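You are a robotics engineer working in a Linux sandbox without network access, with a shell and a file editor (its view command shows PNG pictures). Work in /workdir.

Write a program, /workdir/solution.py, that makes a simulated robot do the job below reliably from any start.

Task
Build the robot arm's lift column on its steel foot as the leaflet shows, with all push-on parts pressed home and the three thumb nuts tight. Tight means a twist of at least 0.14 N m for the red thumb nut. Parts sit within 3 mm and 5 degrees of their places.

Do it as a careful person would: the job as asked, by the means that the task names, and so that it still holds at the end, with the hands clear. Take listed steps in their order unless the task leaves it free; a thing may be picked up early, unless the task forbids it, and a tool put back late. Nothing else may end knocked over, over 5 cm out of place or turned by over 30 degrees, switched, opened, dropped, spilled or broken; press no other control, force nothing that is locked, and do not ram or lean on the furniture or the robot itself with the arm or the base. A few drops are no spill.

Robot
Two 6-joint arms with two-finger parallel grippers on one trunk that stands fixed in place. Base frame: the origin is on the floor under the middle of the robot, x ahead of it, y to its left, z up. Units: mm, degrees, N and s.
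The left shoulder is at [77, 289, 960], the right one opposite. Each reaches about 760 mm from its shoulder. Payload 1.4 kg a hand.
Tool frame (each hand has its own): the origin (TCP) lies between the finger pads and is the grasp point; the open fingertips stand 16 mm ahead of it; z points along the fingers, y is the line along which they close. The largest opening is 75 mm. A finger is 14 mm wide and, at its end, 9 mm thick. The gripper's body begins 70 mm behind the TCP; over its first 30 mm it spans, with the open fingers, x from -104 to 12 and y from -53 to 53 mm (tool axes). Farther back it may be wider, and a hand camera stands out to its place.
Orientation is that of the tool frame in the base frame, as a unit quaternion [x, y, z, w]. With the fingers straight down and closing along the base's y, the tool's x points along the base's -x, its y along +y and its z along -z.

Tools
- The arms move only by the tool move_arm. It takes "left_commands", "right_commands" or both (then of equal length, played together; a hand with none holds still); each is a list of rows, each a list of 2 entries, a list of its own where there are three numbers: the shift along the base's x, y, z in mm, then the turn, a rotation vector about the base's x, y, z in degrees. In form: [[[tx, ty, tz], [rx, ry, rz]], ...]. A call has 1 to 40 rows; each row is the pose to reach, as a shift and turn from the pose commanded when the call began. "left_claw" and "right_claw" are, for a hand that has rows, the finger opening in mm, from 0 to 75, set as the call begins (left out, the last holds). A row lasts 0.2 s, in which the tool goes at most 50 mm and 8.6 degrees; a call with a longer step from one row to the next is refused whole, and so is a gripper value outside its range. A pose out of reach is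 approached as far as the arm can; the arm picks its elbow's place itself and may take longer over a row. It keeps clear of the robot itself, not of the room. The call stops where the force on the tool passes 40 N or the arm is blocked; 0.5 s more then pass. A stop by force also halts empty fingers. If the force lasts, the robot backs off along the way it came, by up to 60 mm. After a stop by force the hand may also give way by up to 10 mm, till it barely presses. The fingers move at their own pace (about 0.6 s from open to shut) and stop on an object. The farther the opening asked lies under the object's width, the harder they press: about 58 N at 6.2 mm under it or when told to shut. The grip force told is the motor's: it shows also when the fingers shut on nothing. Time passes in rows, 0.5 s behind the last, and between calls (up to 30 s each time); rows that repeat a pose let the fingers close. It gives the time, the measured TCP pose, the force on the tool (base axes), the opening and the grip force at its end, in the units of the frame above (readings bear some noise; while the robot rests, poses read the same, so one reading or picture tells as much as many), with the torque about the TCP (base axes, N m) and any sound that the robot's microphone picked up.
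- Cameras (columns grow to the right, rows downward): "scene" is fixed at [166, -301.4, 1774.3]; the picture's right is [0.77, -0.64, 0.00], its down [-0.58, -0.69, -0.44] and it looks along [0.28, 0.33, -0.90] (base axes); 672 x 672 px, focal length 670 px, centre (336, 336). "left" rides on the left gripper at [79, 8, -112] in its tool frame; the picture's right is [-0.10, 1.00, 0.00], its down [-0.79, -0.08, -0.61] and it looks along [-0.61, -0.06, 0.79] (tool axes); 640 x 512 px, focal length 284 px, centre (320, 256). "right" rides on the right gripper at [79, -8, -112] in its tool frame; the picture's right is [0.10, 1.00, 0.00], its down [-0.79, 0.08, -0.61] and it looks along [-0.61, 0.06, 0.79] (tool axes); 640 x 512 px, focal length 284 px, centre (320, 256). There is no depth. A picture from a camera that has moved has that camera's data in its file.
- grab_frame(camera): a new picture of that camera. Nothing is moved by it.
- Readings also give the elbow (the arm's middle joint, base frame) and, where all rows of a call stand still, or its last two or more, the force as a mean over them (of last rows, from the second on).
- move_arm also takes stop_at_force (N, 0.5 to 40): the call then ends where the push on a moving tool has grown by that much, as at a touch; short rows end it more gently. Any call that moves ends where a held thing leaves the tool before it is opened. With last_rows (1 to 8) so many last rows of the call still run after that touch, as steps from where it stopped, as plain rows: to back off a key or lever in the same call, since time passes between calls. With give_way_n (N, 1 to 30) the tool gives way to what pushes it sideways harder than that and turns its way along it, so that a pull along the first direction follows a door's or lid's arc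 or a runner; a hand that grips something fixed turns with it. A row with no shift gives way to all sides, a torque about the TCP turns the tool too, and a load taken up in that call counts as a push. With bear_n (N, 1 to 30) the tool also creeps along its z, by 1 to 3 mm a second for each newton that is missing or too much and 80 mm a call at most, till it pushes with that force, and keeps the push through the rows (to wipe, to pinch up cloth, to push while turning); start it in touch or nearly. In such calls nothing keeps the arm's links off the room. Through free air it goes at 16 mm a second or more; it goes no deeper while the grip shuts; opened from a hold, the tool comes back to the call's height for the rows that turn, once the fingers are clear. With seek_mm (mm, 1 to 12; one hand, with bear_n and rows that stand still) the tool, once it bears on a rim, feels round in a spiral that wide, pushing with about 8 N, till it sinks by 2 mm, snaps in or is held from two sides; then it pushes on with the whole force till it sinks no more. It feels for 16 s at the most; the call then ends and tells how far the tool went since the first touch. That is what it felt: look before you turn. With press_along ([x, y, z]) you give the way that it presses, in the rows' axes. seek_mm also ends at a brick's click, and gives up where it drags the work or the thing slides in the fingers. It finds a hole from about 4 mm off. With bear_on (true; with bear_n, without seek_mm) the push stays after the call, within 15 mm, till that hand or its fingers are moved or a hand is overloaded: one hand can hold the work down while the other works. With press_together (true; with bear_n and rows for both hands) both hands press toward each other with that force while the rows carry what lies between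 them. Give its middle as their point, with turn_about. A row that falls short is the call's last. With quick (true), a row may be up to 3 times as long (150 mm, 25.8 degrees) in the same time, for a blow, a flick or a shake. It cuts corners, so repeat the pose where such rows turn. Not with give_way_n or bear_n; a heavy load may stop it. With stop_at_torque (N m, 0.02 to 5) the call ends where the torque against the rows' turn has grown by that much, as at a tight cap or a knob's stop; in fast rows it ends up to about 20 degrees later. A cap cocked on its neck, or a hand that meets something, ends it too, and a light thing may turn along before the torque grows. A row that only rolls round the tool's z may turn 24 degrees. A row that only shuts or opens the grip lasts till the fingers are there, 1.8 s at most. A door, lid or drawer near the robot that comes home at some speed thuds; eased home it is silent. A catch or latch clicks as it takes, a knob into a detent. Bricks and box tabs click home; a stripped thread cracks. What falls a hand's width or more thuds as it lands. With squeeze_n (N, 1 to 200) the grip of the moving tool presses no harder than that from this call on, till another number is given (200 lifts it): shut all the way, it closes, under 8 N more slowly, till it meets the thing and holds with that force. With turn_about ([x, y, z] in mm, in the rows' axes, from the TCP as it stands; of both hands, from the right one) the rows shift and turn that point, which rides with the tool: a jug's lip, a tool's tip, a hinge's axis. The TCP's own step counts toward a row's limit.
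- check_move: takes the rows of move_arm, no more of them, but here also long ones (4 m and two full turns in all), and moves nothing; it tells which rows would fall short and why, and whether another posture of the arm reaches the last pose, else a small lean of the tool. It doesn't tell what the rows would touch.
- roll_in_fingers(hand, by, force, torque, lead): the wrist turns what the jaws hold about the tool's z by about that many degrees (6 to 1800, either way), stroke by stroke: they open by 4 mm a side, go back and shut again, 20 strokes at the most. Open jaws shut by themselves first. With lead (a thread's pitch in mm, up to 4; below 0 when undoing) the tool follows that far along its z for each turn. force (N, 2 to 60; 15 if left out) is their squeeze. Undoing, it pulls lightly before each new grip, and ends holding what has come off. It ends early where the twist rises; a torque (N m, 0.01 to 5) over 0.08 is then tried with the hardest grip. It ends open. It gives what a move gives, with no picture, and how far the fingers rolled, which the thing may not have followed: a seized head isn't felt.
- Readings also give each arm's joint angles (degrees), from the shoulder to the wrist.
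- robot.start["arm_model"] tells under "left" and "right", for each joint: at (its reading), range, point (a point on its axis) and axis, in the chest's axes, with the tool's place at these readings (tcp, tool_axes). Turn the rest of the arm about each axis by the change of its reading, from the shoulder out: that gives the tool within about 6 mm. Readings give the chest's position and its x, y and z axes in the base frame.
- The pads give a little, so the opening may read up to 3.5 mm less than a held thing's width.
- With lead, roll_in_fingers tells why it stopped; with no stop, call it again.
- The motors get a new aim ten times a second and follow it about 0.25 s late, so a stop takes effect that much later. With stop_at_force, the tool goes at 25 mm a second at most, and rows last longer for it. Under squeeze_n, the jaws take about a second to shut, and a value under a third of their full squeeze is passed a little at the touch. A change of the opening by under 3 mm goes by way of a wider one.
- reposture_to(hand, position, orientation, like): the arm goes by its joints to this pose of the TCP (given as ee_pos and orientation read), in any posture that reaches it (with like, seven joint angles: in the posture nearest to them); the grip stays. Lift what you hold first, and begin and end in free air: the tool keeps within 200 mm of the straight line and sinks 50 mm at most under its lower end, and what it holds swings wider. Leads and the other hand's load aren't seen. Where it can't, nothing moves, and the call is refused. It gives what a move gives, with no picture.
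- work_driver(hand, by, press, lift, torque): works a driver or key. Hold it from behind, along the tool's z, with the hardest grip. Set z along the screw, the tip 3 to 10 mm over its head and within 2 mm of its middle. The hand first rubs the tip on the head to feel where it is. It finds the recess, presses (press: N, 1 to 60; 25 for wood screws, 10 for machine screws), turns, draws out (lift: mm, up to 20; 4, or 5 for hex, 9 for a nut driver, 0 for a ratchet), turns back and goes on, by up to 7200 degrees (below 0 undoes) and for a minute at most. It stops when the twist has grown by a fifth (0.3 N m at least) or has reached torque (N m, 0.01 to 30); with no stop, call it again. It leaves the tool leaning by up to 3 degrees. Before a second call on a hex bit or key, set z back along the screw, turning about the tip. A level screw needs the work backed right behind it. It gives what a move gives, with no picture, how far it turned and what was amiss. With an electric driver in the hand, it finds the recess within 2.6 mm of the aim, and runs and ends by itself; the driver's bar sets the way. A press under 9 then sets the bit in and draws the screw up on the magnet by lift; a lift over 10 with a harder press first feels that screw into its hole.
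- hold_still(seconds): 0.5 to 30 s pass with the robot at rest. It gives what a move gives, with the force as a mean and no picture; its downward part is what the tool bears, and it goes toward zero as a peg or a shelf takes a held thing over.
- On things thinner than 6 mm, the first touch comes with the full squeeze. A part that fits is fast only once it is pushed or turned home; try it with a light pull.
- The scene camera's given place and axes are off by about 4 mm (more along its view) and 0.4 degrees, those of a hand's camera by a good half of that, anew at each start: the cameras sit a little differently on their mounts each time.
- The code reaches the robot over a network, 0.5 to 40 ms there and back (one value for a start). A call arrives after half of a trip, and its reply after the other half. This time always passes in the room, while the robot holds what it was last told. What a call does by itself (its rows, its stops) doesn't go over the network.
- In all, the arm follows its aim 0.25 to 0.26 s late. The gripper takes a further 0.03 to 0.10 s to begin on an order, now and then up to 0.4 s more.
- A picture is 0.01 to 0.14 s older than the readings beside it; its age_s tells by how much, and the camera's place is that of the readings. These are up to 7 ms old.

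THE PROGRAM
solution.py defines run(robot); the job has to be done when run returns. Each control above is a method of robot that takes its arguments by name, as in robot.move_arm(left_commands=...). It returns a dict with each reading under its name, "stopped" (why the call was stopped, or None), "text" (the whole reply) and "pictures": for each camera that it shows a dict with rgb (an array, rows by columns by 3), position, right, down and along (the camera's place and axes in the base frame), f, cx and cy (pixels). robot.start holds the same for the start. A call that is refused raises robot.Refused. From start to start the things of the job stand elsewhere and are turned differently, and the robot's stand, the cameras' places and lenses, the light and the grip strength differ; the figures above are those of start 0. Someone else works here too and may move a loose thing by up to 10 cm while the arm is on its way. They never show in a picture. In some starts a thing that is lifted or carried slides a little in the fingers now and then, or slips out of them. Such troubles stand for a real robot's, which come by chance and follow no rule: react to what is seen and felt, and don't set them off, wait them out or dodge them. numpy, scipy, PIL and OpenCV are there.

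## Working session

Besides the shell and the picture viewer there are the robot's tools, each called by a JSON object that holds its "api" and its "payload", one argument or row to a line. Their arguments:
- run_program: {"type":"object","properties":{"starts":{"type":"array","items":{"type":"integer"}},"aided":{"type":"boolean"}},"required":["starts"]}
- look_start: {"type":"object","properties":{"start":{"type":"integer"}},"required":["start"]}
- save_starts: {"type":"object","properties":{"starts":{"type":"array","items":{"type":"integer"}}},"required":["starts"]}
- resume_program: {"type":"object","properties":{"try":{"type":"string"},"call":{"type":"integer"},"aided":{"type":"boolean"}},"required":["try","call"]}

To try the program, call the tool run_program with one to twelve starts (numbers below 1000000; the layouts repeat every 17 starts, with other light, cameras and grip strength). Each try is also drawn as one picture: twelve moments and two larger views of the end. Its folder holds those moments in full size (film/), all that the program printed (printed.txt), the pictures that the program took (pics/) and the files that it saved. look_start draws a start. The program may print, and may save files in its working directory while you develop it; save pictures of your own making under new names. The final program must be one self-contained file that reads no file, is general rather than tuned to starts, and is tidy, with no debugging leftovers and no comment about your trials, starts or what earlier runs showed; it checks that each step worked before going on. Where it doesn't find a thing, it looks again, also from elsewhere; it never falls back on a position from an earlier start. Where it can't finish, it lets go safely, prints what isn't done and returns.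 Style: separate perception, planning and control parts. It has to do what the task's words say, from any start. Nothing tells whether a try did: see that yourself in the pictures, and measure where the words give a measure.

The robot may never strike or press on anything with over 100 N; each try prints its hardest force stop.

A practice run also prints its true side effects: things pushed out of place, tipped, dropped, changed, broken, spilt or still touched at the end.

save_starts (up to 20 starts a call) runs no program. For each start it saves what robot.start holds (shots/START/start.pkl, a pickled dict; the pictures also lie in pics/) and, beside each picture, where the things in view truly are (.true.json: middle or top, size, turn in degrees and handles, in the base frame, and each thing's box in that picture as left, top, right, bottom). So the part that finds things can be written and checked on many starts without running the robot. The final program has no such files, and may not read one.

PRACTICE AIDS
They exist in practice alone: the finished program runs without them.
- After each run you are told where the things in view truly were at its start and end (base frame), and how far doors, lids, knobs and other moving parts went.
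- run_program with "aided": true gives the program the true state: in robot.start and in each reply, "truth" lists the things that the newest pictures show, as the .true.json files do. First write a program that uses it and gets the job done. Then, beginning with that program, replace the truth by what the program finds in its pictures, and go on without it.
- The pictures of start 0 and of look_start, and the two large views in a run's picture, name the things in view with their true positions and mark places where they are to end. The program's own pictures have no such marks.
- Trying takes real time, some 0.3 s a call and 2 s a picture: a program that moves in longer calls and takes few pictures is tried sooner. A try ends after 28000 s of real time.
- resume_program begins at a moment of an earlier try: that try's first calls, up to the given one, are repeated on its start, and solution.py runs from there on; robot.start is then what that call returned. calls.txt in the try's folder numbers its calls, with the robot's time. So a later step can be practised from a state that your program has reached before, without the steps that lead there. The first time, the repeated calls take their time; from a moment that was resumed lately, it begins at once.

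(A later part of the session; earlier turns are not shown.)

```bash
cd /workdir; ls; ls src dev; wc -l src/*; cat src/00_head.py src/10_geometry.py
```

```text
dev
pics
runs
shots
solution.py
src
start0
tmp
dev:
__pycache__
armfit.py
base0.py
build.py
cal2.py
calib.py
devkit.py
dims.py
eng.py
exp1.py
exp2.py
fing.py
fing2.py
footfit.py
footposes.pkl
gripm.py
init_foot.py
kin0.py
kin1.py
lib.py
load6.py
mont.py
parts0.py
parts1.py
show_leaf.py
t1.py
t2.py
t3.py
t4.py
t5.py
t6.py
t7.py
t8.py

src:
00_head.py
10_geometry.py
20_robot.py
30_kit.py
40_view.py
45_calib.py
48_bench.py
50_terrain.py
55_grasps.py
70_arm.py
   16 src/00_head.py
  192 src/10_geometry.py
  115 src/20_robot.py
  108 src/30_kit.py
  153 src/40_view.py
   25 src/45_calib.py
   15 src/48_bench.py
  133 src/50_terrain.py
   95 src/55_grasps.py
  140 src/70_arm.py
  992 total
"""Builds the lift column on its steel foot, in the order of the leaflet.

The file has six parts: geometry, models (of the robot and of the kit), perception, planning,
control, and the job that ties them together. Units are mm, degrees and N; poses are 4 x 4
matrices in the robot's base frame unless a comment says otherwise.
"""
from collections import namedtuple
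from dataclasses import dataclass, field
from functools import cached_property, lru_cache
from itertools import product

import cv2
import numpy as np
from scipy.optimize import least_squares
from scipy.spatial import ConvexHull
from scipy.spatial.transform import Rotation
# ======================================================================================
# Geometry
# ======================================================================================

def turn(vector):
    """Rotation matrix of a rotation vector in degrees."""
    return Rotation.from_rotvec(np.radians(vector)).as_matrix()


def turn_vector(R):
    return np.degrees(Rotation.from_matrix(R).as_rotvec())


def pose(place=(0, 0, 0), R=np.eye(3)):
    place, R = np.asarray(place, float), np.asarray(R, float)
    T = np.zeros(np.broadcast_shapes(place.shape[:-1], R.shape[:-2]) + (4, 4))
    T[..., :3, :3], T[..., :3, 3], T[..., 3, 3] = R, place, 1
    return T


def hinge(axis, angle, place=(0, 0, 0)):
    """Pose turned by angle (or by an array of angles) about axis 0, 1 or 2."""
    a = np.radians(angle)
    R = np.zeros(np.shape(a) + (3, 3))
    i, j = (axis + 1) % 3, (axis + 2) % 3
    R[..., axis, axis] = 1
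    R[..., i, i] = R[..., j, j] = np.cos(a)
    R[..., j, i], R[..., i, j] = np.sin(a), -np.sin(a)
    return pose(place, R)


def inv(T):
    return pose(-T[:3, :3].T @ T[:3, 3], T[:3, :3].T)


def apply(T, points):
    """Points (n, 3) moved by one pose or by a stack of poses."""
    return np.asarray(points) @ np.swapaxes(T[..., :3, :3], -1, -2) + T[..., None, :3, 3]


def nudge(T, step):
    """T shifted and turned along its own axes by a 6-vector."""
    step = np.asarray(step, float)
    return T @ pose(step[..., :3], turn(step[..., 3:]))


def gap(A, B):
    """The 6-vector that nudges A onto B."""
    D = inv(A) @ B
    return np.r_[D[:3, 3], turn_vector(D[:3, :3])]


def raised(T, height):
    return pose(np.multiply.outer(height, [0, 0, 1])) @ T


def yaw_of(T):
    return np.degrees(np.arctan2(T[1, 0], T[0, 0]))


def lean_of(T):
    return np.degrees(np.arccos(np.clip(T[2, 2], -1, 1)))


def wrap(angle, period=360):
    return (angle + period / 2) % period - period / 2


def line(A, B, step=10.0, step_turn=3.0):
    """Poses on the straight way from A (left out) to B."""
    d = gap(A, B)
    n = int(max(np.linalg.norm(d[:3]) / step, np.linalg.norm(d[3:]) / step_turn)) + 1
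    return nudge(A, np.arange(1, n + 1)[:, None] / n * d)


def tool_at(place, heading, tilt):
    """Tool pose with level jaws; heading is the way it looks, tilt its lean from straight down."""
    return hinge(2, heading, place) @ hinge(1, 180 - np.asarray(tilt, float))


def box(x0, x1, y0, y1, z0, z1):
    return np.array([[x0, y0], [x1, y0], [x1, y1], [x0, y1]], float), z0, z1


def ring_points(radius, z, n=12, centre=(0, 0)):
    a = (np.arange(n) + 0.5) * 2 * np.pi / n
    return np.c_[centre[0] + radius * np.cos(a), centre[1] + radius * np.sin(a), np.full(n, z)]


def grid(*axes):
    return np.stack(np.meshgrid(*axes, indexing="ij"), -1).reshape(-1, len(axes)).astype(float)


def skin(corners, step):
    """Points about step apart all over the convex hull of the corners."""
    corners = np.asarray(corners, float)
    points = []
    for face in corners[ConvexHull(corners).simplices]:
        n = int(2 * np.linalg.norm(face - np.roll(face, 1, 0), axis=1).max() / step) + 1
        share = grid(np.arange(n + 1), np.arange(n + 1)) / n
        share = share[share.sum(1) < 1.0001]
        points.append(face[0] + share @ (face[1:] - face[0]))
    points = np.vstack(points)
    return np.vstack([corners, points[np.unique(np.round(points / step), axis=0, return_index=True)[1]]])


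class Shape:
    """A solid of upright cylinders (x, y, r, z0, z1), upright convex prisms (outline, z0, z1) and
    convex hulls, with the edges that a picture shows of it. rings (x, y, r, z) and lines (a, b)
    are further edges, such as the rims of holes."""

    def __init__(self, cylinders=(), prisms=(), hulls=(), rings=(), lines=(), step=1.5):
        self.cylinders = np.array(cylinders, float).reshape(-1, 5)
        solids = [np.array([[*p, z] for p in o for z in (z0, z1)]) for o, z0, z1 in prisms] + list(hulls)
        faces = [np.unique(ConvexHull(s).equations.round(6), axis=0) for s in solids]
        self.planes = np.tile([0, 0, 0, -1e3], (len(faces), max(map(len, faces), default=1), 1))
        for planes, face in zip(self.planes, faces):
            planes[:len(face)] = face
        self.pieces = solids + [np.vstack([ring_points(r, z, 16, (x, y)) for z in ends])
                                for x, y, r, *ends in self.cylinders]
        edges = [np.zeros((0, 9))]

        def add_line(a, b, outward):
            a, b = np.array(a, float), np.array(b, float)
            length = np.linalg.norm(b - a)
            n = int(np.clip(length / step, 1, 24))
            share = (np.arange(n)[:, None] + 0.5) / n
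            edges.append(np.c_[a + share * (b - a), np.tile([*(b - a) / length, *outward], (n, 1))])

        def add_circle(x, y, r, z, side):
            unit = ring_points(1, 0, int(np.clip(6.3 * r / step, 10, 48)))
            outward = unit * abs(side) + [0, 0, -side if side else 1]
            edges.append(np.c_[[x, y, z] + r * unit, np.cross([0, 0, 1], unit), outward])

        for outline, z0, z1 in prisms:
            along = np.roll(outline, -1, 0) - outline
            out = along[:, ::-1] * [1, -1] / np.linalg.norm(along, axis=1)[:, None]
            for k, corner in enumerate(outline):
                add_line([*corner, z1], [*(corner + along[k]), z1], [*out[k], -1])
                add_line([*corner, z0], [*(corner + along[k]), z0], [*out[k], 1])
                add_line([*corner, z0], [*corner, z1], [*(out[k] + out[k - 1]), 0])
        for x, y, r, z0, z1 in self.cylinders:
            add_circle(x, y, r, z1, 1)
            add_circle(x, y, r, z0, -1)
        for ring in rings:
            add_circle(*ring, 0)
        for a, b in lines:
            add_line(a, b, (0, 0, 0))
        edges = np.vstack(edges)
        edges = edges[~self.holds(edges[:, :3] + 0.3 * edges[:, 6:])]
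        self.points, self.tangents = edges[:, :3], edges[:, 3:6]
        flanks = []
        for x, y, r, z0, z1 in self.cylinders:
            n = int(np.clip((z1 - z0) / step, 1, 20))
            flanks += [(x, y, r, z0 + (k + 0.5) / n * (z1 - z0), side) for k in range(n) for side in (-1, 1)]
        self.flanks = np.array(flanks).reshape(-1, 5)

    @cached_property
    def surface(self):
        return np.vstack([skin(piece, 6.0) for piece in self.pieces])

    def holds(self, points):
        c, z = self.cylinders, points[:, 2:]
        radial = np.linalg.norm(points[:, None, :2] - c[:, :2], axis=2)
        in_cylinder = (radial < c[:, 2] - 0.05) & (z > c[:, 3] + 0.05) & (z < c[:, 4] - 0.05)
        depth = np.einsum("mkj,nj->nmk", self.planes[..., :3], points) + self.planes[..., 3]
        return in_cylinder.any(1) | (depth < -0.05).all(2).any(1)

    def edges(self, eye):
        """Edge points and their tangents, with the flanks of the cylinders as seen from eye."""
        centre, r, z, side = self.flanks[:, :2], *self.flanks[:, 2:].T
        d = eye[:2] - centre
        a = np.arctan2(d[:, 1], d[:, 0]) + side * np.arccos(r / np.maximum(np.hypot(*d.T), r))
        flank = np.c_[centre + r[:, None] * np.c_[np.cos(a), np.sin(a)], z]
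        return np.vstack([self.points, flank]), np.vstack([self.tangents, np.tile([0, 0, 1.0], (len(z), 1))])

    def hides(self, eye, points, grow=-0.12):
        """Which points the solid, grown by so much, hides from eye."""
        rays, c = points - eye, self.cylinders
        with np.errstate(divide="ignore", invalid="ignore"):
            offset = eye[:2] - c[:, :2]
            a, b = (rays[:, :2] ** 2).sum(1)[:, None], rays[:, :2] @ offset.T
            root = np.sqrt(b * b - a * ((offset ** 2).sum(1) - (c[:, 2] + grow) ** 2))
            low, high = (c[:, 3] - grow - eye[2]) / rays[:, 2:], (c[:, 4] + grow - eye[2]) / rays[:, 2:]
            enter = np.maximum((-b - root) / a, np.minimum(low, high)).clip(0)
            leave = np.minimum((-b + root) / a, np.maximum(low, high)).clip(None, 1)
            hidden = (enter < leave).any(1)
            slope = np.einsum("mkj,nj->nmk", self.planes[..., :3], rays) + 1e-12
            cross = (grow - self.planes[..., 3] - self.planes[..., :3] @ eye) / slope
            enter = np.where(slope < 0, cross, 0).max(2).clip(0)
            leave = np.where(slope > 0, cross, 1).min(2).clip(None, 1)
        return hidden | (enter < leave).any(1)
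```

```bash
cd /workdir; cat src/20_robot.py src/30_kit.py
```

```text
# ======================================================================================
# Models: the robot
# ======================================================================================

SIDES = {"left": 1, "right": -1}
JOINT_RANGE = np.array([[-120, 120], [-60, 118], [2, 175], [-88, 88], [-75, 75], [-118, 118]], float)
UPPER_ARM, FOREARM, WRIST = 264.0, (245.0, 60.0), 74.0
FLANGE = np.array([-44, 0, -166.3])
LONGEST_STRETCH = 513.0
OPEN = 75.0
JOINT_GIVE = np.array([0, 0.03, 0.02, 0.62, 0.85, 0])
BASE_PLAY = 0.12


def shoulder(side):
    return np.array([60, 300 * side, 959.9])


def link_poses(side, q):
    """Poses of forearm, wrist and tool for joint angles q (..., 6)."""
    q = np.moveaxis(np.asarray(q, float), -1, 0)
    forearm = hinge(2, q[0], shoulder(side)) @ hinge(1, q[1], (20, 0, 0)) @ hinge(1, q[2] - 90, (0, 0, UPPER_ARM))
    wrist = forearm @ hinge(1, q[3] - 90, (FOREARM[0], 0, FOREARM[1]))
    return forearm, wrist, wrist @ hinge(0, q[4], (0, 0, -WRIST)) @ hinge(2, q[5]) @ hinge(1, 180, FLANGE)


def forward(side, q):
    return link_poses(side, q)[2]


def inverse(side, T):
    """Joint angles for tool poses T, and the slack left to the nearest limit (below 0: no reach)."""
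    centre = T[..., :3, 3] + T[..., :3, :3] @ FLANGE - shoulder(side)
    azimuth = np.degrees(np.arctan2(centre[..., 1], centre[..., 0]))
    R = (hinge(2, -azimuth) @ T)[..., :3, :3]
    pitch = np.degrees(np.arctan2(R[..., 0, 2], -R[..., 2, 2]))
    R = hinge(1, pitch)[..., :3, :3] @ R
    yaw = np.degrees(np.arcsin(np.clip(R[..., 1, 2], -1, 1)))
    roll = np.degrees(np.arctan2(-R[..., 0, 1], -R[..., 0, 0]))
    out = np.hypot(centre[..., 0], centre[..., 1]) - WRIST * np.sin(np.radians(pitch)) - 20
    up = centre[..., 2] + WRIST * np.cos(np.radians(pitch))
    stretch, lower = np.hypot(out, up), np.hypot(*FOREARM)

    def corner(a, b, c):
        return np.degrees(np.arccos(np.clip((a * a + b * b - c * c) / (2 * a * b), -1, 1)))

    lift = np.degrees(np.arctan2(out, up)) - corner(UPPER_ARM, stretch, lower)
    elbow = 180 - corner(UPPER_ARM, lower, stretch) + np.degrees(np.arctan2(FOREARM[1], FOREARM[0]))
    q = np.stack([azimuth, lift, elbow, 180 - pitch - lift - elbow, yaw, roll], -1)
    slack = np.minimum(q - JOINT_RANGE[:, 0], JOINT_RANGE[:, 1] - q).min(-1)
    return q, np.minimum(slack, LONGEST_STRETCH - stretch)


def sag(side, q):
    """How far the links' own weight bends each joint beyond its motor, in degrees."""
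    forearm, wrist, tool = link_poses(side, np.asarray(q)[..., None, :] + np.eye(7, 6) * 0.01)
    masses = ((0.8, tool, (-32, 0, -105)), (0.45, wrist, (25, 0, -55)), (1.8, forearm, (78, 0, 28)))
    energy = sum(9.81e-3 * mass * (link[..., 2, :] @ [*centre, 1]) for mass, link, centre in masses)
    return (energy[..., 6:] - energy[..., :6]) / np.radians(0.01) * JOINT_GIVE


# A finger is a blade: rows of (z, x of its back edge, x of its front edge, thickness), tool frame.
BLADE = [(16, -6.4, 5.6, 3.0), (-7, -25, 6, 6.7), (-11, -29, 6, 7.4), (-25, -45, 6.3, 12.7),
         (-38, -75, 6.6, 18), (-45, -104, 7, 22), (-56, -104, 12, 22)]
PALM = grid((-104, 12), (-42, 42), (-90, -56))


def finger_hulls(opening):
    return [np.array([(x, side * (opening / 2 + y), z) for z, back, front, thick in rows
                      for x in (back, front) for y in (0, thick)])
            for side in (-1, 1) for rows in zip(BLADE, BLADE[1:])]


def drum(axis, radius, start, end, centre=(0, 0, 0)):
    ends = np.vstack([ring_points(radius, start), ring_points(radius, end)])
    return np.roll(ends, axis + 1, axis=1) + centre


def camera_hulls(side):
    return [grid((-20, 80), (-12, 12), (-132, -108)), grid((68, 108), 8 * side + np.array([-18, 18]), (-140, -100))]


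@lru_cache(128)
def hand_shape(opening, side=0):
    """The hand with the outline of its fingers as edges; given a side, with its camera too."""
    lines = []
    for sign in (-1, 1):
        back = [(4.5, 0.1, 16), (-6.4, 0.2, 16), (-25.3, 0.6, -7), (-45, 2.6, -25)]
        front = [(5.6, 3, 15), (6, 7.4, -11.3), (6.4, 14.7, -29.8), (7, 22.3, -49.6)]
        for chain in [back, front] + [[(5.6, 0.7, 16), (5.6, 1.3, 16)]] * 3:
            chain = [(x, sign * (opening / 2 + y), z) for x, y, z in chain]
            lines += zip(chain, chain[1:])
    return Shape(hulls=finger_hulls(opening) + [PALM, HAND_MOTOR] + camera_hulls(side) * abs(side), lines=lines)


@lru_cache(128)
def hand_points(side, opening):
    """Points all over the hand and its camera, tool frame."""
    return np.vstack([skin(hull, 5.0) for hull in finger_hulls(opening) + [PALM, HAND_MOTOR] + camera_hulls(side)])


HAND_MOTOR = drum(2, 31, -170, -90, (-44, 0, 0))
WRIST_POINTS = np.vstack([skin(drum(0, 33, -35, 88, (0, 0, -WRIST)), 11), skin(drum(1, 35, -42, 42), 11),
                          skin(grid((0, 88), (-33, 33), (-WRIST, 0)), 11)])
FOREARM_POINTS = skin(drum(0, 38, 0, FOREARM[0], (0, 0, FOREARM[1])), 12)


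def arm_points(side, q, hand):
    """Points all over an arm at postures q, given those of its hand."""
    forearm, wrist, tool = link_poses(side, q)
    return np.concatenate([apply(tool, hand), apply(wrist, WRIST_POINTS), apply(forearm, FOREARM_POINTS)], -2)


# An arm's errors: six joint offsets, a nudge of its base and a nudge of its camera.
ARM_ERROR_SPREAD = np.array([1, 0.7, 0.7, 2, 2, 2] + [8, 4, 2.5, 0.4, 0.7, 0.01] + [0.5, 0.5, 1, 0.15, 0.15, 0.15])
# ======================================================================================
# Models: the kit. A part's frame stands on its lowest point; the foot's has the motor's axis
# as z and looks along y at the rear rod.
# ======================================================================================

TABLE = 742.0
RODS = [(-58, 0), (58, 0), (0, 58)]
FRONT = (0, -52)


def frame(x, y, inner, z0, z1, centre=(0, 0)):
    """The four walls of a pocket."""
    (u, v), (a, b) = centre, inner
    return [box(u - x, u - a, v - y, v + y, z0, z1), box(u + a, u + x, v - y, v + y, z0, z1),
            box(u - x, u + x, v + b, v + y, z0, z1), box(u - x, u + x, v - y, v - b, z0, z1)]


def tee(height):
    return [box(-76, 76, -18, 18, 0, height), box(-18, 18, 18, 76, 0, height)]


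def octagon(a, c, z0, z1):
    return np.array([[a, -c], [a, c], [c, a], [-c, a], [-a, c], [-a, -c], [-c, -a], [c, -a]], float), z0, z1


FOOT = Shape(
    cylinders=[(x, y, *piece) for x, y in RODS for piece in ((12, 8, 75), (4.8, 75, 174), (2.65, 174, 192))],
    prisms=[box(-84.9, 84.9, -70, 79.9, 7.1, 7.2), *frame(24.8, 24.8, (21.35, 21.35), 8, 19.1)[:3],
            box(-24.8, -9.2, -24.8, -21.35, 8, 19.1), box(9.2, 24.8, -24.8, -21.35, 8, 19.1),
            box(-13, 13, -60.6, -43.4, 8, 53), box(-8.2, 8.2, -58.8, -55.3, 53, 61.3),
            box(-8.2, 8.2, -48.7, -45.2, 53, 61.3)], step=2.0)

# A grip: the point of the part that the finger tips come down to, the headings that the hand may
# have there (None: any), and the part's width between the pads.
Grip = namedtuple("Grip", "point headings width")


@dataclass(eq=False)
class Kind:
    name: str
    shape: Shape
    spots: dict
    symmetry: int
    grips: list
    seats: list
    entry: float
    drops: tuple = (0,)

    @property
    def height(self):
        return np.vstack(self.shape.pieces)[:, 2].max()


def disc(name, radius, height, holes, spots, grip_height, seats, entry, **more):
    shape = Shape([(0, 0, radius, 0, height)], rings=[(0, 0, r, height) for r in holes])
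    return Kind(name, shape, spots, 0, [Grip((0, 0, grip_height), None, 2 * radius)], seats, entry, **more)


def on_rods(z):
    return [(x, y, z) for x, y in RODS[::-1]]


MOTOR = Kind(
    "stepper motor",
    Shape([(0, 0, 10.5, 38, 39.7), (0, 0, 2.3, 39.7, 60)], [octagon(21, 16.8, 0, 38), box(-8, 8, -28, -21, 1.5, 7.5)],
          rings=[(x, y, 1.5, 38) for x, y in product((-15.5, 15.5), repeat=2)]),
    {"grey": ring_points(16, 38)}, 1, [Grip((0, 0, 17), (0, 90, 180, 270), 42)], [(0, 0, 8)], 11)
SWITCH = Kind(
    "limit switch",
    Shape([(0, 0, 1.9, 21, 26)], [box(-12, 12, -7.6, 7.6, 8.6, 9.6), box(-9.7, 9.7, -3.4, 3.4, 9.6, 21)]),
    {"red": grid((-11, -5, 5, 11), (-6.3, 6.3), [9.6]), "black": grid((-7.5, -5, 5, 7.5), [0], (16, 20))}, 2,
    [Grip((0, 0, 11.5), (90, 270), 19.4), Grip((0, 0, 11.5), (0, 180), 6.9)], [(*FRONT, 53)], 8)
COUPLER = disc("shaft coupler", 9.5, 25, [5.3], {"blue": np.vstack([ring_points(7.4, 25), ring_points(5, 8)])},
               8, [(0, 0, 56)], 12)
SPINDLE = Kind(
    "spindle", Shape([(0, 0, 4, 0, 18), (0, 0, 11, 18, 21.5), (0, 0, 5, 21.5, 31), (0, 0, 4, 31, 139)]),
    {"brass": ring_points(8.5, 21.5)}, 0, [Grip((0, 0, 95), None, 8)], [(0, 0, 69)], 12)
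STOP = disc("bump stop", 14, 16, [5.4], {"black": np.vstack([ring_points(10, 16), ring_points(10, 5)])},
            2.5, on_rods(75), 117, drops=(0, 15, 30, 45, 60, 75))
CARRIAGE = Kind(
    "carriage",
    Shape(prisms=tee(17.5) + [box(-15, 15, -61, -18, 0, 7.7), *frame(15, 9.5, (12.1, 6.6), 7.7, 17.5, FRONT)],
          rings=[(x, y, 10, 17.5) for x, y in RODS] + [(0, 0, 5.5, 17.5)], step=2.5),
    {"orange": np.r_[grid((-72, -40, -20, 20, 40, 72), (-12, 12), [17]), grid((-12, 12), (-50, -30, 30, 45, 72), [8])]},
    1, [Grip((0, -50, 2.5), (90, 270), 30)], [(0, 0, 91)], 118, drops=(0, 10, 25))
BUSH = Kind(
    "rod bearing",
    Shape([(0, 0, 9.3, 0, 16), (0, 0, 15, 16, 19.5), (0, 0, 9.2, 19.5, 36)], rings=[(0, 0, 5.7, 36)]),
    {"grey": np.vstack([ring_points(12.3, 19.5), ring_points(7.4, 36)])}, 0, [Grip((0, 0, 22), None, 18.5)], on_rods(93), 99, drops=(0, 10, 20, 35, 50))
SERVO = Kind(
    "servo", Shape([(0, 0, 2.5, 26, 32)], [box(-11.5, 11.5, -6, 6, 0, 26)]),
    {"blue": grid((-9.5, -6, 6, 9.5), (-4, 4), [26])}, 2,
    [Grip((0, 0, 13), (90, 270), 23), Grip((0, 0, 13), (0, 180), 12)], [(*FRONT, 99)], 10)
PINION = Kind(
    "pinion", Shape([(0, 0, 5, 0, 6), (0, 0, 11.5, 6, 14)]), {"yellow": np.vstack([ring_points(9, 14), ring_points(4, 14, 4)])}, 0,
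    [Grip((0, 0, 3), None, 24)], [(*FRONT, 126)], 5)
PLATE = Kind(
    "top plate",
    Shape([(0, 0, 15.1, 10, 13)], tee(10), rings=[(x, y, 3.5, 10) for x, y in RODS] + [(0, 0, 12.8, 13)], step=2.5),
    {"white": np.r_[grid((-72, -45, -25, 25, 45, 72), (-12, 12), [10]), grid((-12, 12), (30, 45, 72), [10])]}, 1,
    [Grip((0, 38, 2), (90, 270), 36), Grip((-38, 0, 2), (0, 180), 36), Grip((38, 0, 2), (0, 180), 36)], [(0, 0, 174)], 34)
BEARING = disc("ball bearing", 12, 8, [10.3, 6.3, 4.9], {"red": ring_points(8.3, 8)}, 2, [(0, 0, 184)], 24)
NUT = disc("thumb nut", 11, 12, [3], {"red": np.vstack([ring_points(7.5, 12), ring_points(7.5, 4)])},
           2.5, on_rods(184), 8)
WHEEL = disc("hand wheel", 14.5, 20, [], {"purple": np.vstack([ring_points(11, 20), ring_points(4, 20, 4)])},
             7, [(0, 0, 196)], 12)

ORDER = [MOTOR, SWITCH, COUPLER, SPINDLE, STOP, CARRIAGE, BUSH, SERVO, PINION, PLATE, BEARING, NUT, WHEEL]
```

```bash
cd /workdir; cat src/40_view.py src/45_calib.py src/48_bench.py
```

```text
# ======================================================================================
# Perception: pictures, and fitting shapes to their edges
# ======================================================================================

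class View:
    """A picture with the pose of its camera. blockers are (shape, pose, growth) of what hides things."""

    def __init__(self, picture, camera, blockers=()):
        self.rgb, self.focal = picture["rgb"], picture["f"]
        self.centre = np.array([picture["cx"], picture["cy"]]) - 0.5
        self.camera, self.blockers = camera, list(blockers)

    def set_tool(self, tool):
        """Places a hand camera's view by the pose of its tool."""
        self.tool, self.camera = tool, tool @ self.arm.mount()
        self.blockers[:1] = [(hand_shape(self.opening), tool, 1.2)]

    @cached_property
    def smooth(self):
        return cv2.GaussianBlur(self.rgb.astype(np.float32), (0, 0), 0.6)

    @cached_property
    def edge_maps(self):
        """How clearly each pixel lies on an edge, for each of 8 directions of its normal."""
        gx, gy = cv2.Sobel(self.smooth, -1, 1, 0), cv2.Sobel(self.smooth, -1, 0, 1)
        scale = (self.smooth.mean(2) + 60) * 0.8
        slopes = [np.linalg.norm(gx * np.cos(a) + gy * np.sin(a), axis=2) / scale for a in np.arange(8) * np.pi / 8]
        return np.array([cv2.GaussianBlur(np.clip(slopes[k] - slopes[k - 4], 0, 1) * 255, (0, 0), 1.0)
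                         for k in range(8)]).astype(np.uint8)

    def project(self, points, T=np.eye(4)):
        seen = apply(inv(self.camera) @ T, points)
        return seen[..., :2] / seen[..., 2:].clip(1) * self.focal + self.centre

    def inside(self, pixels):
        return ((pixels > 3) & (pixels < np.array(self.rgb.shape[1::-1]) - 4)).all(-1)

    def lookup(self, image, pixels, *channel):
        u, v = np.moveaxis(np.round(pixels).astype(int), -1, 0)
        return image[(*channel, v.clip(0, self.rgb.shape[0] - 1), u.clip(0, self.rgb.shape[1] - 1))]

    def shows(self, points, others=()):
        """Which of these base-frame points are in the picture and hidden by nothing."""
        eye = self.camera[:3, 3]
        seen = self.inside(self.project(points)) & ((points - eye) @ self.camera[:3, 2] > 20)
        for shape, T, grow in [*self.blockers, *others]:
            local = inv(T)
            seen[seen] = ~shape.hides(apply(local, [eye])[0], apply(local, points[seen]), grow)
        return seen

    def outline(self, bodies, T, others=()):
        """The visible edges of bodies, given as (shape, pose in T): their points in T's frame,
        their pixels and their normals in the picture."""
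        points, tangents = [], []
        for shape, local in bodies:
            p, t = shape.edges(apply(inv(T @ local), [self.camera[:3, 3]])[0])
            points.append(apply(local, p))
            tangents.append(t @ local[:3, :3].T)
        points, tangents = np.vstack(points), np.vstack(tangents)
        seen = self.shows(apply(T, points), [(shape, T @ local, -0.12) for shape, local in bodies] + list(others))
        pixels = self.project(points[seen], T)
        along = self.project(points[seen] + 0.1 * tangents[seen], T) - pixels
        along /= np.linalg.norm(along, axis=1)[:, None] + 1e-12
        return points[seen], pixels, along[:, ::-1] * [1, -1]

    def edges_near(self, pixels, normals, reach):
        """For each pixel, how far along its normal the likeliest edge lies, and how clear that is."""
        if not len(pixels):
            return np.zeros(0), np.zeros(0)
        steps = np.arange(-reach - 1, reach + 1.01, 0.5)
        places = pixels[:, None] + steps[:, None] * normals[:, None]
        along = normals[:, None, ::-1] * [1, -1]
        colours = sum(cv2.remap(self.smooth, (places + k * along).astype(np.float32), None, cv2.INTER_LINEAR,
                                borderMode=cv2.BORDER_REPLICATE) for k in (-1, 0, 1)) / 3
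        slope = 100 * np.linalg.norm(colours[:, 2:] - colours[:, :-2], axis=2) / (colours[:, 1:-1].mean(2) + 60)
        peak = (slope[:, 1:-1] >= slope[:, :-2]) & (slope[:, 1:-1] > slope[:, 2:])
        merit = peak * np.sqrt(slope[:, 1:-1]) * np.exp(-0.5 * (steps[2:-2] / (0.7 * reach)) ** 2)
        best, rows = merit.argmax(1), np.arange(len(pixels))
        before, at, after = (slope[rows, best + k] for k in range(3))
        offset = steps[best + 2] + 0.25 * (before - after) / np.minimum(before - 2 * at + after, -1e-6)
        clearness = (merit.max(1) > 0) * np.clip((at - 4) / 12, 0, 1)
        return np.where(clearness > 0, offset, 0), clearness

    def leverage(self, T, points, normals):
        """Pixels that each edge point moves along its normal for each nudge of T."""
        local = inv(self.camera) @ T
        seen = apply(local, points)
        pull = self.focal / seen[:, 2:] * np.c_[normals, -(normals * seen[:, :2]).sum(1) / seen[:, 2]]
        pull = pull @ local[:3, :3]
        return np.c_[pull, np.radians(np.cross(points, pull))]


# quality: the share of the expected edges that were found; information: inverse covariance of a nudge.
Fit = namedtuple("Fit", "pose quality edges information")
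EDGE_NOISE = 0.8


def alone(shape):
    return [(shape, np.eye(4))]


def fit(views, bodies, start, spread, prior=None, others=(), reaches=(4, 3, 3, 2, 2, 1.5)):
    """The pose near start at which the edges of bodies best match the views, given that it lies
    within about spread (a 6-vector) of prior."""
    T, prior = start, start if prior is None else prior
    stiffness = np.diag(1 / np.asarray(spread, float) ** 2)
    for reach in reaches:
        rows = []
        for view in views:
            points, pixels, normals = view.outline(bodies, T, others)
            rows.append(np.c_[view.leverage(T, points, normals), *view.edges_near(pixels, normals, reach)])
        rows = np.vstack(rows)
        J, offset, clearness = rows[:, :6], rows[:, 6], rows[:, 7]
        step, drift = np.zeros(6), gap(T, prior)
        for _ in range(4):
            weight = clearness / (1 + ((offset - J @ step) / (0.3 * reach)) ** 2) / EDGE_NOISE ** 2
            information = J.T @ (weight[:, None] * J)
            step = np.linalg.solve(information + stiffness, J.T @ (weight * offset) + stiffness @ drift)
        T = nudge(T, step)
    found = (clearness * (abs(offset - J @ step) < 0.8)).sum()
    return Fit(T, found / max(len(rows), 20), len(rows), information)


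def edge_scores(view, bodies, T, guesses, others=(), most=250):
    """How well the outline that bodies have at T matches the picture at each of the guessed poses."""
    points, _, normals = view.outline(bodies, T, others)
    if len(points) < 8:
        return np.zeros(len(guesses))
    thin = slice(None, None, len(points) // most + 1)
    channel = np.round(np.arctan2(normals[thin, 1], normals[thin, 0]) * 8 / np.pi).astype(int) % 8
    return view.lookup(view.edge_maps, view.project(points[thin], guesses), channel).mean(1) / 255


def camera_pose(picture):
    U, _, V = np.linalg.svd(np.stack([picture["right"], picture["down"], picture["along"]], 1))
    return pose(picture["position"], U @ V)


def swing_search(view, bodies, T, angle, others=()):
    """T swung about the camera, by up to angle, to where its outline matches best."""
    steps = np.arange(-angle, angle + 0.01, 0.4)
    guesses = view.camera @ pose(R=turn(grid(steps, steps, steps[len(steps) // 2 % 3::3]))) @ inv(view.camera) @ T
    return guesses[edge_scores(view, bodies, T, guesses, others, 150).argmax()]


def fit_mount(picture, mount, opening):
    """The true pose of a hand's camera in the tool frame, from the outline of the open fingers."""
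    view, hand = View(picture, np.eye(4)), hand_shape(opening)
    points = apply(inv(mount), hand.points)
    outline = Shape(hulls=[PALM - [0, 0, 1000]])
    outline.points, outline.tangents = points, hand.tangents @ mount[:3, :3]
    result = fit([view], alone(outline), np.eye(4), [1.5, 1.5, 3, 0.15, 0.15, 0.15], reaches=(9, 8, 6, 4, 4, 3, 2, 1.5))
    return mount @ inv(result.pose), result.quality
def calibrate(arms, sightings, foot):
    """Fits the errors of both arms, and the foot's place, to sightings of the foot, given as
    (view, pose of the foot in the camera, information). Returns the foot's pose and the misfits."""
    n = len(ARM_ERROR_SPREAD)

    def predict(view, state, wobble=0):
        errors = state[n * arms.index(view.arm):][:n]
        camera = view.arm.true_pose(view.joints + wobble, view.play, errors) @ view.arm.mount(errors)
        return inv(camera) @ foot @ hinge(2, state[-1], (*state[-3:-1], 0))

    state = np.concatenate([arm.errors for arm in arms] + [np.zeros(3)])
    spread = np.r_[ARM_ERROR_SPREAD, ARM_ERROR_SPREAD, 50, 50, 10]
    terms = []
    for view, seen, information in sightings:
        wobbles = np.array([gap(predict(view, state), predict(view, state, w)) for w in np.eye(6) * 0.08])
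        doubt = 3 * np.linalg.inv(information + np.eye(6) * 0.01) + wobbles.T @ wobbles
        terms.append((view, seen, np.linalg.inv(np.linalg.cholesky(doubt))))

    def misfit(state):
        return np.concatenate([state / spread] + [weight @ gap(seen, predict(view, state)) for view, seen, weight in terms])

    state = least_squares(misfit, state, loss="soft_l1", f_scale=2.0, x_scale=spread, ftol=1e-4, max_nfev=25).x
    for k, arm in enumerate(arms):
        arm.errors = state[n * k:][:n]
    return foot @ hinge(2, state[-1], (*state[-3:-1], 0)), np.linalg.norm(misfit(state)[len(state):].reshape(-1, 6), axis=1)
class Bench:
    """What is known of the work place: the foot, what is built on it, and what lies around."""

    def __init__(self, foot):
        self.foot = foot
        self.built = alone(FOOT)
        self.loose = []
        self.fixtures = []

    def bodies(self, without=None):
        return ([(shape, self.foot @ local) for shape, local in self.built] + self.fixtures
                + [(thing.kind.shape, thing.pose) for thing in self.loose if thing is not without])

    def terrain(self, without=None, points=np.zeros((0, 3))):
        return Terrain(self.bodies(without), points)
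```

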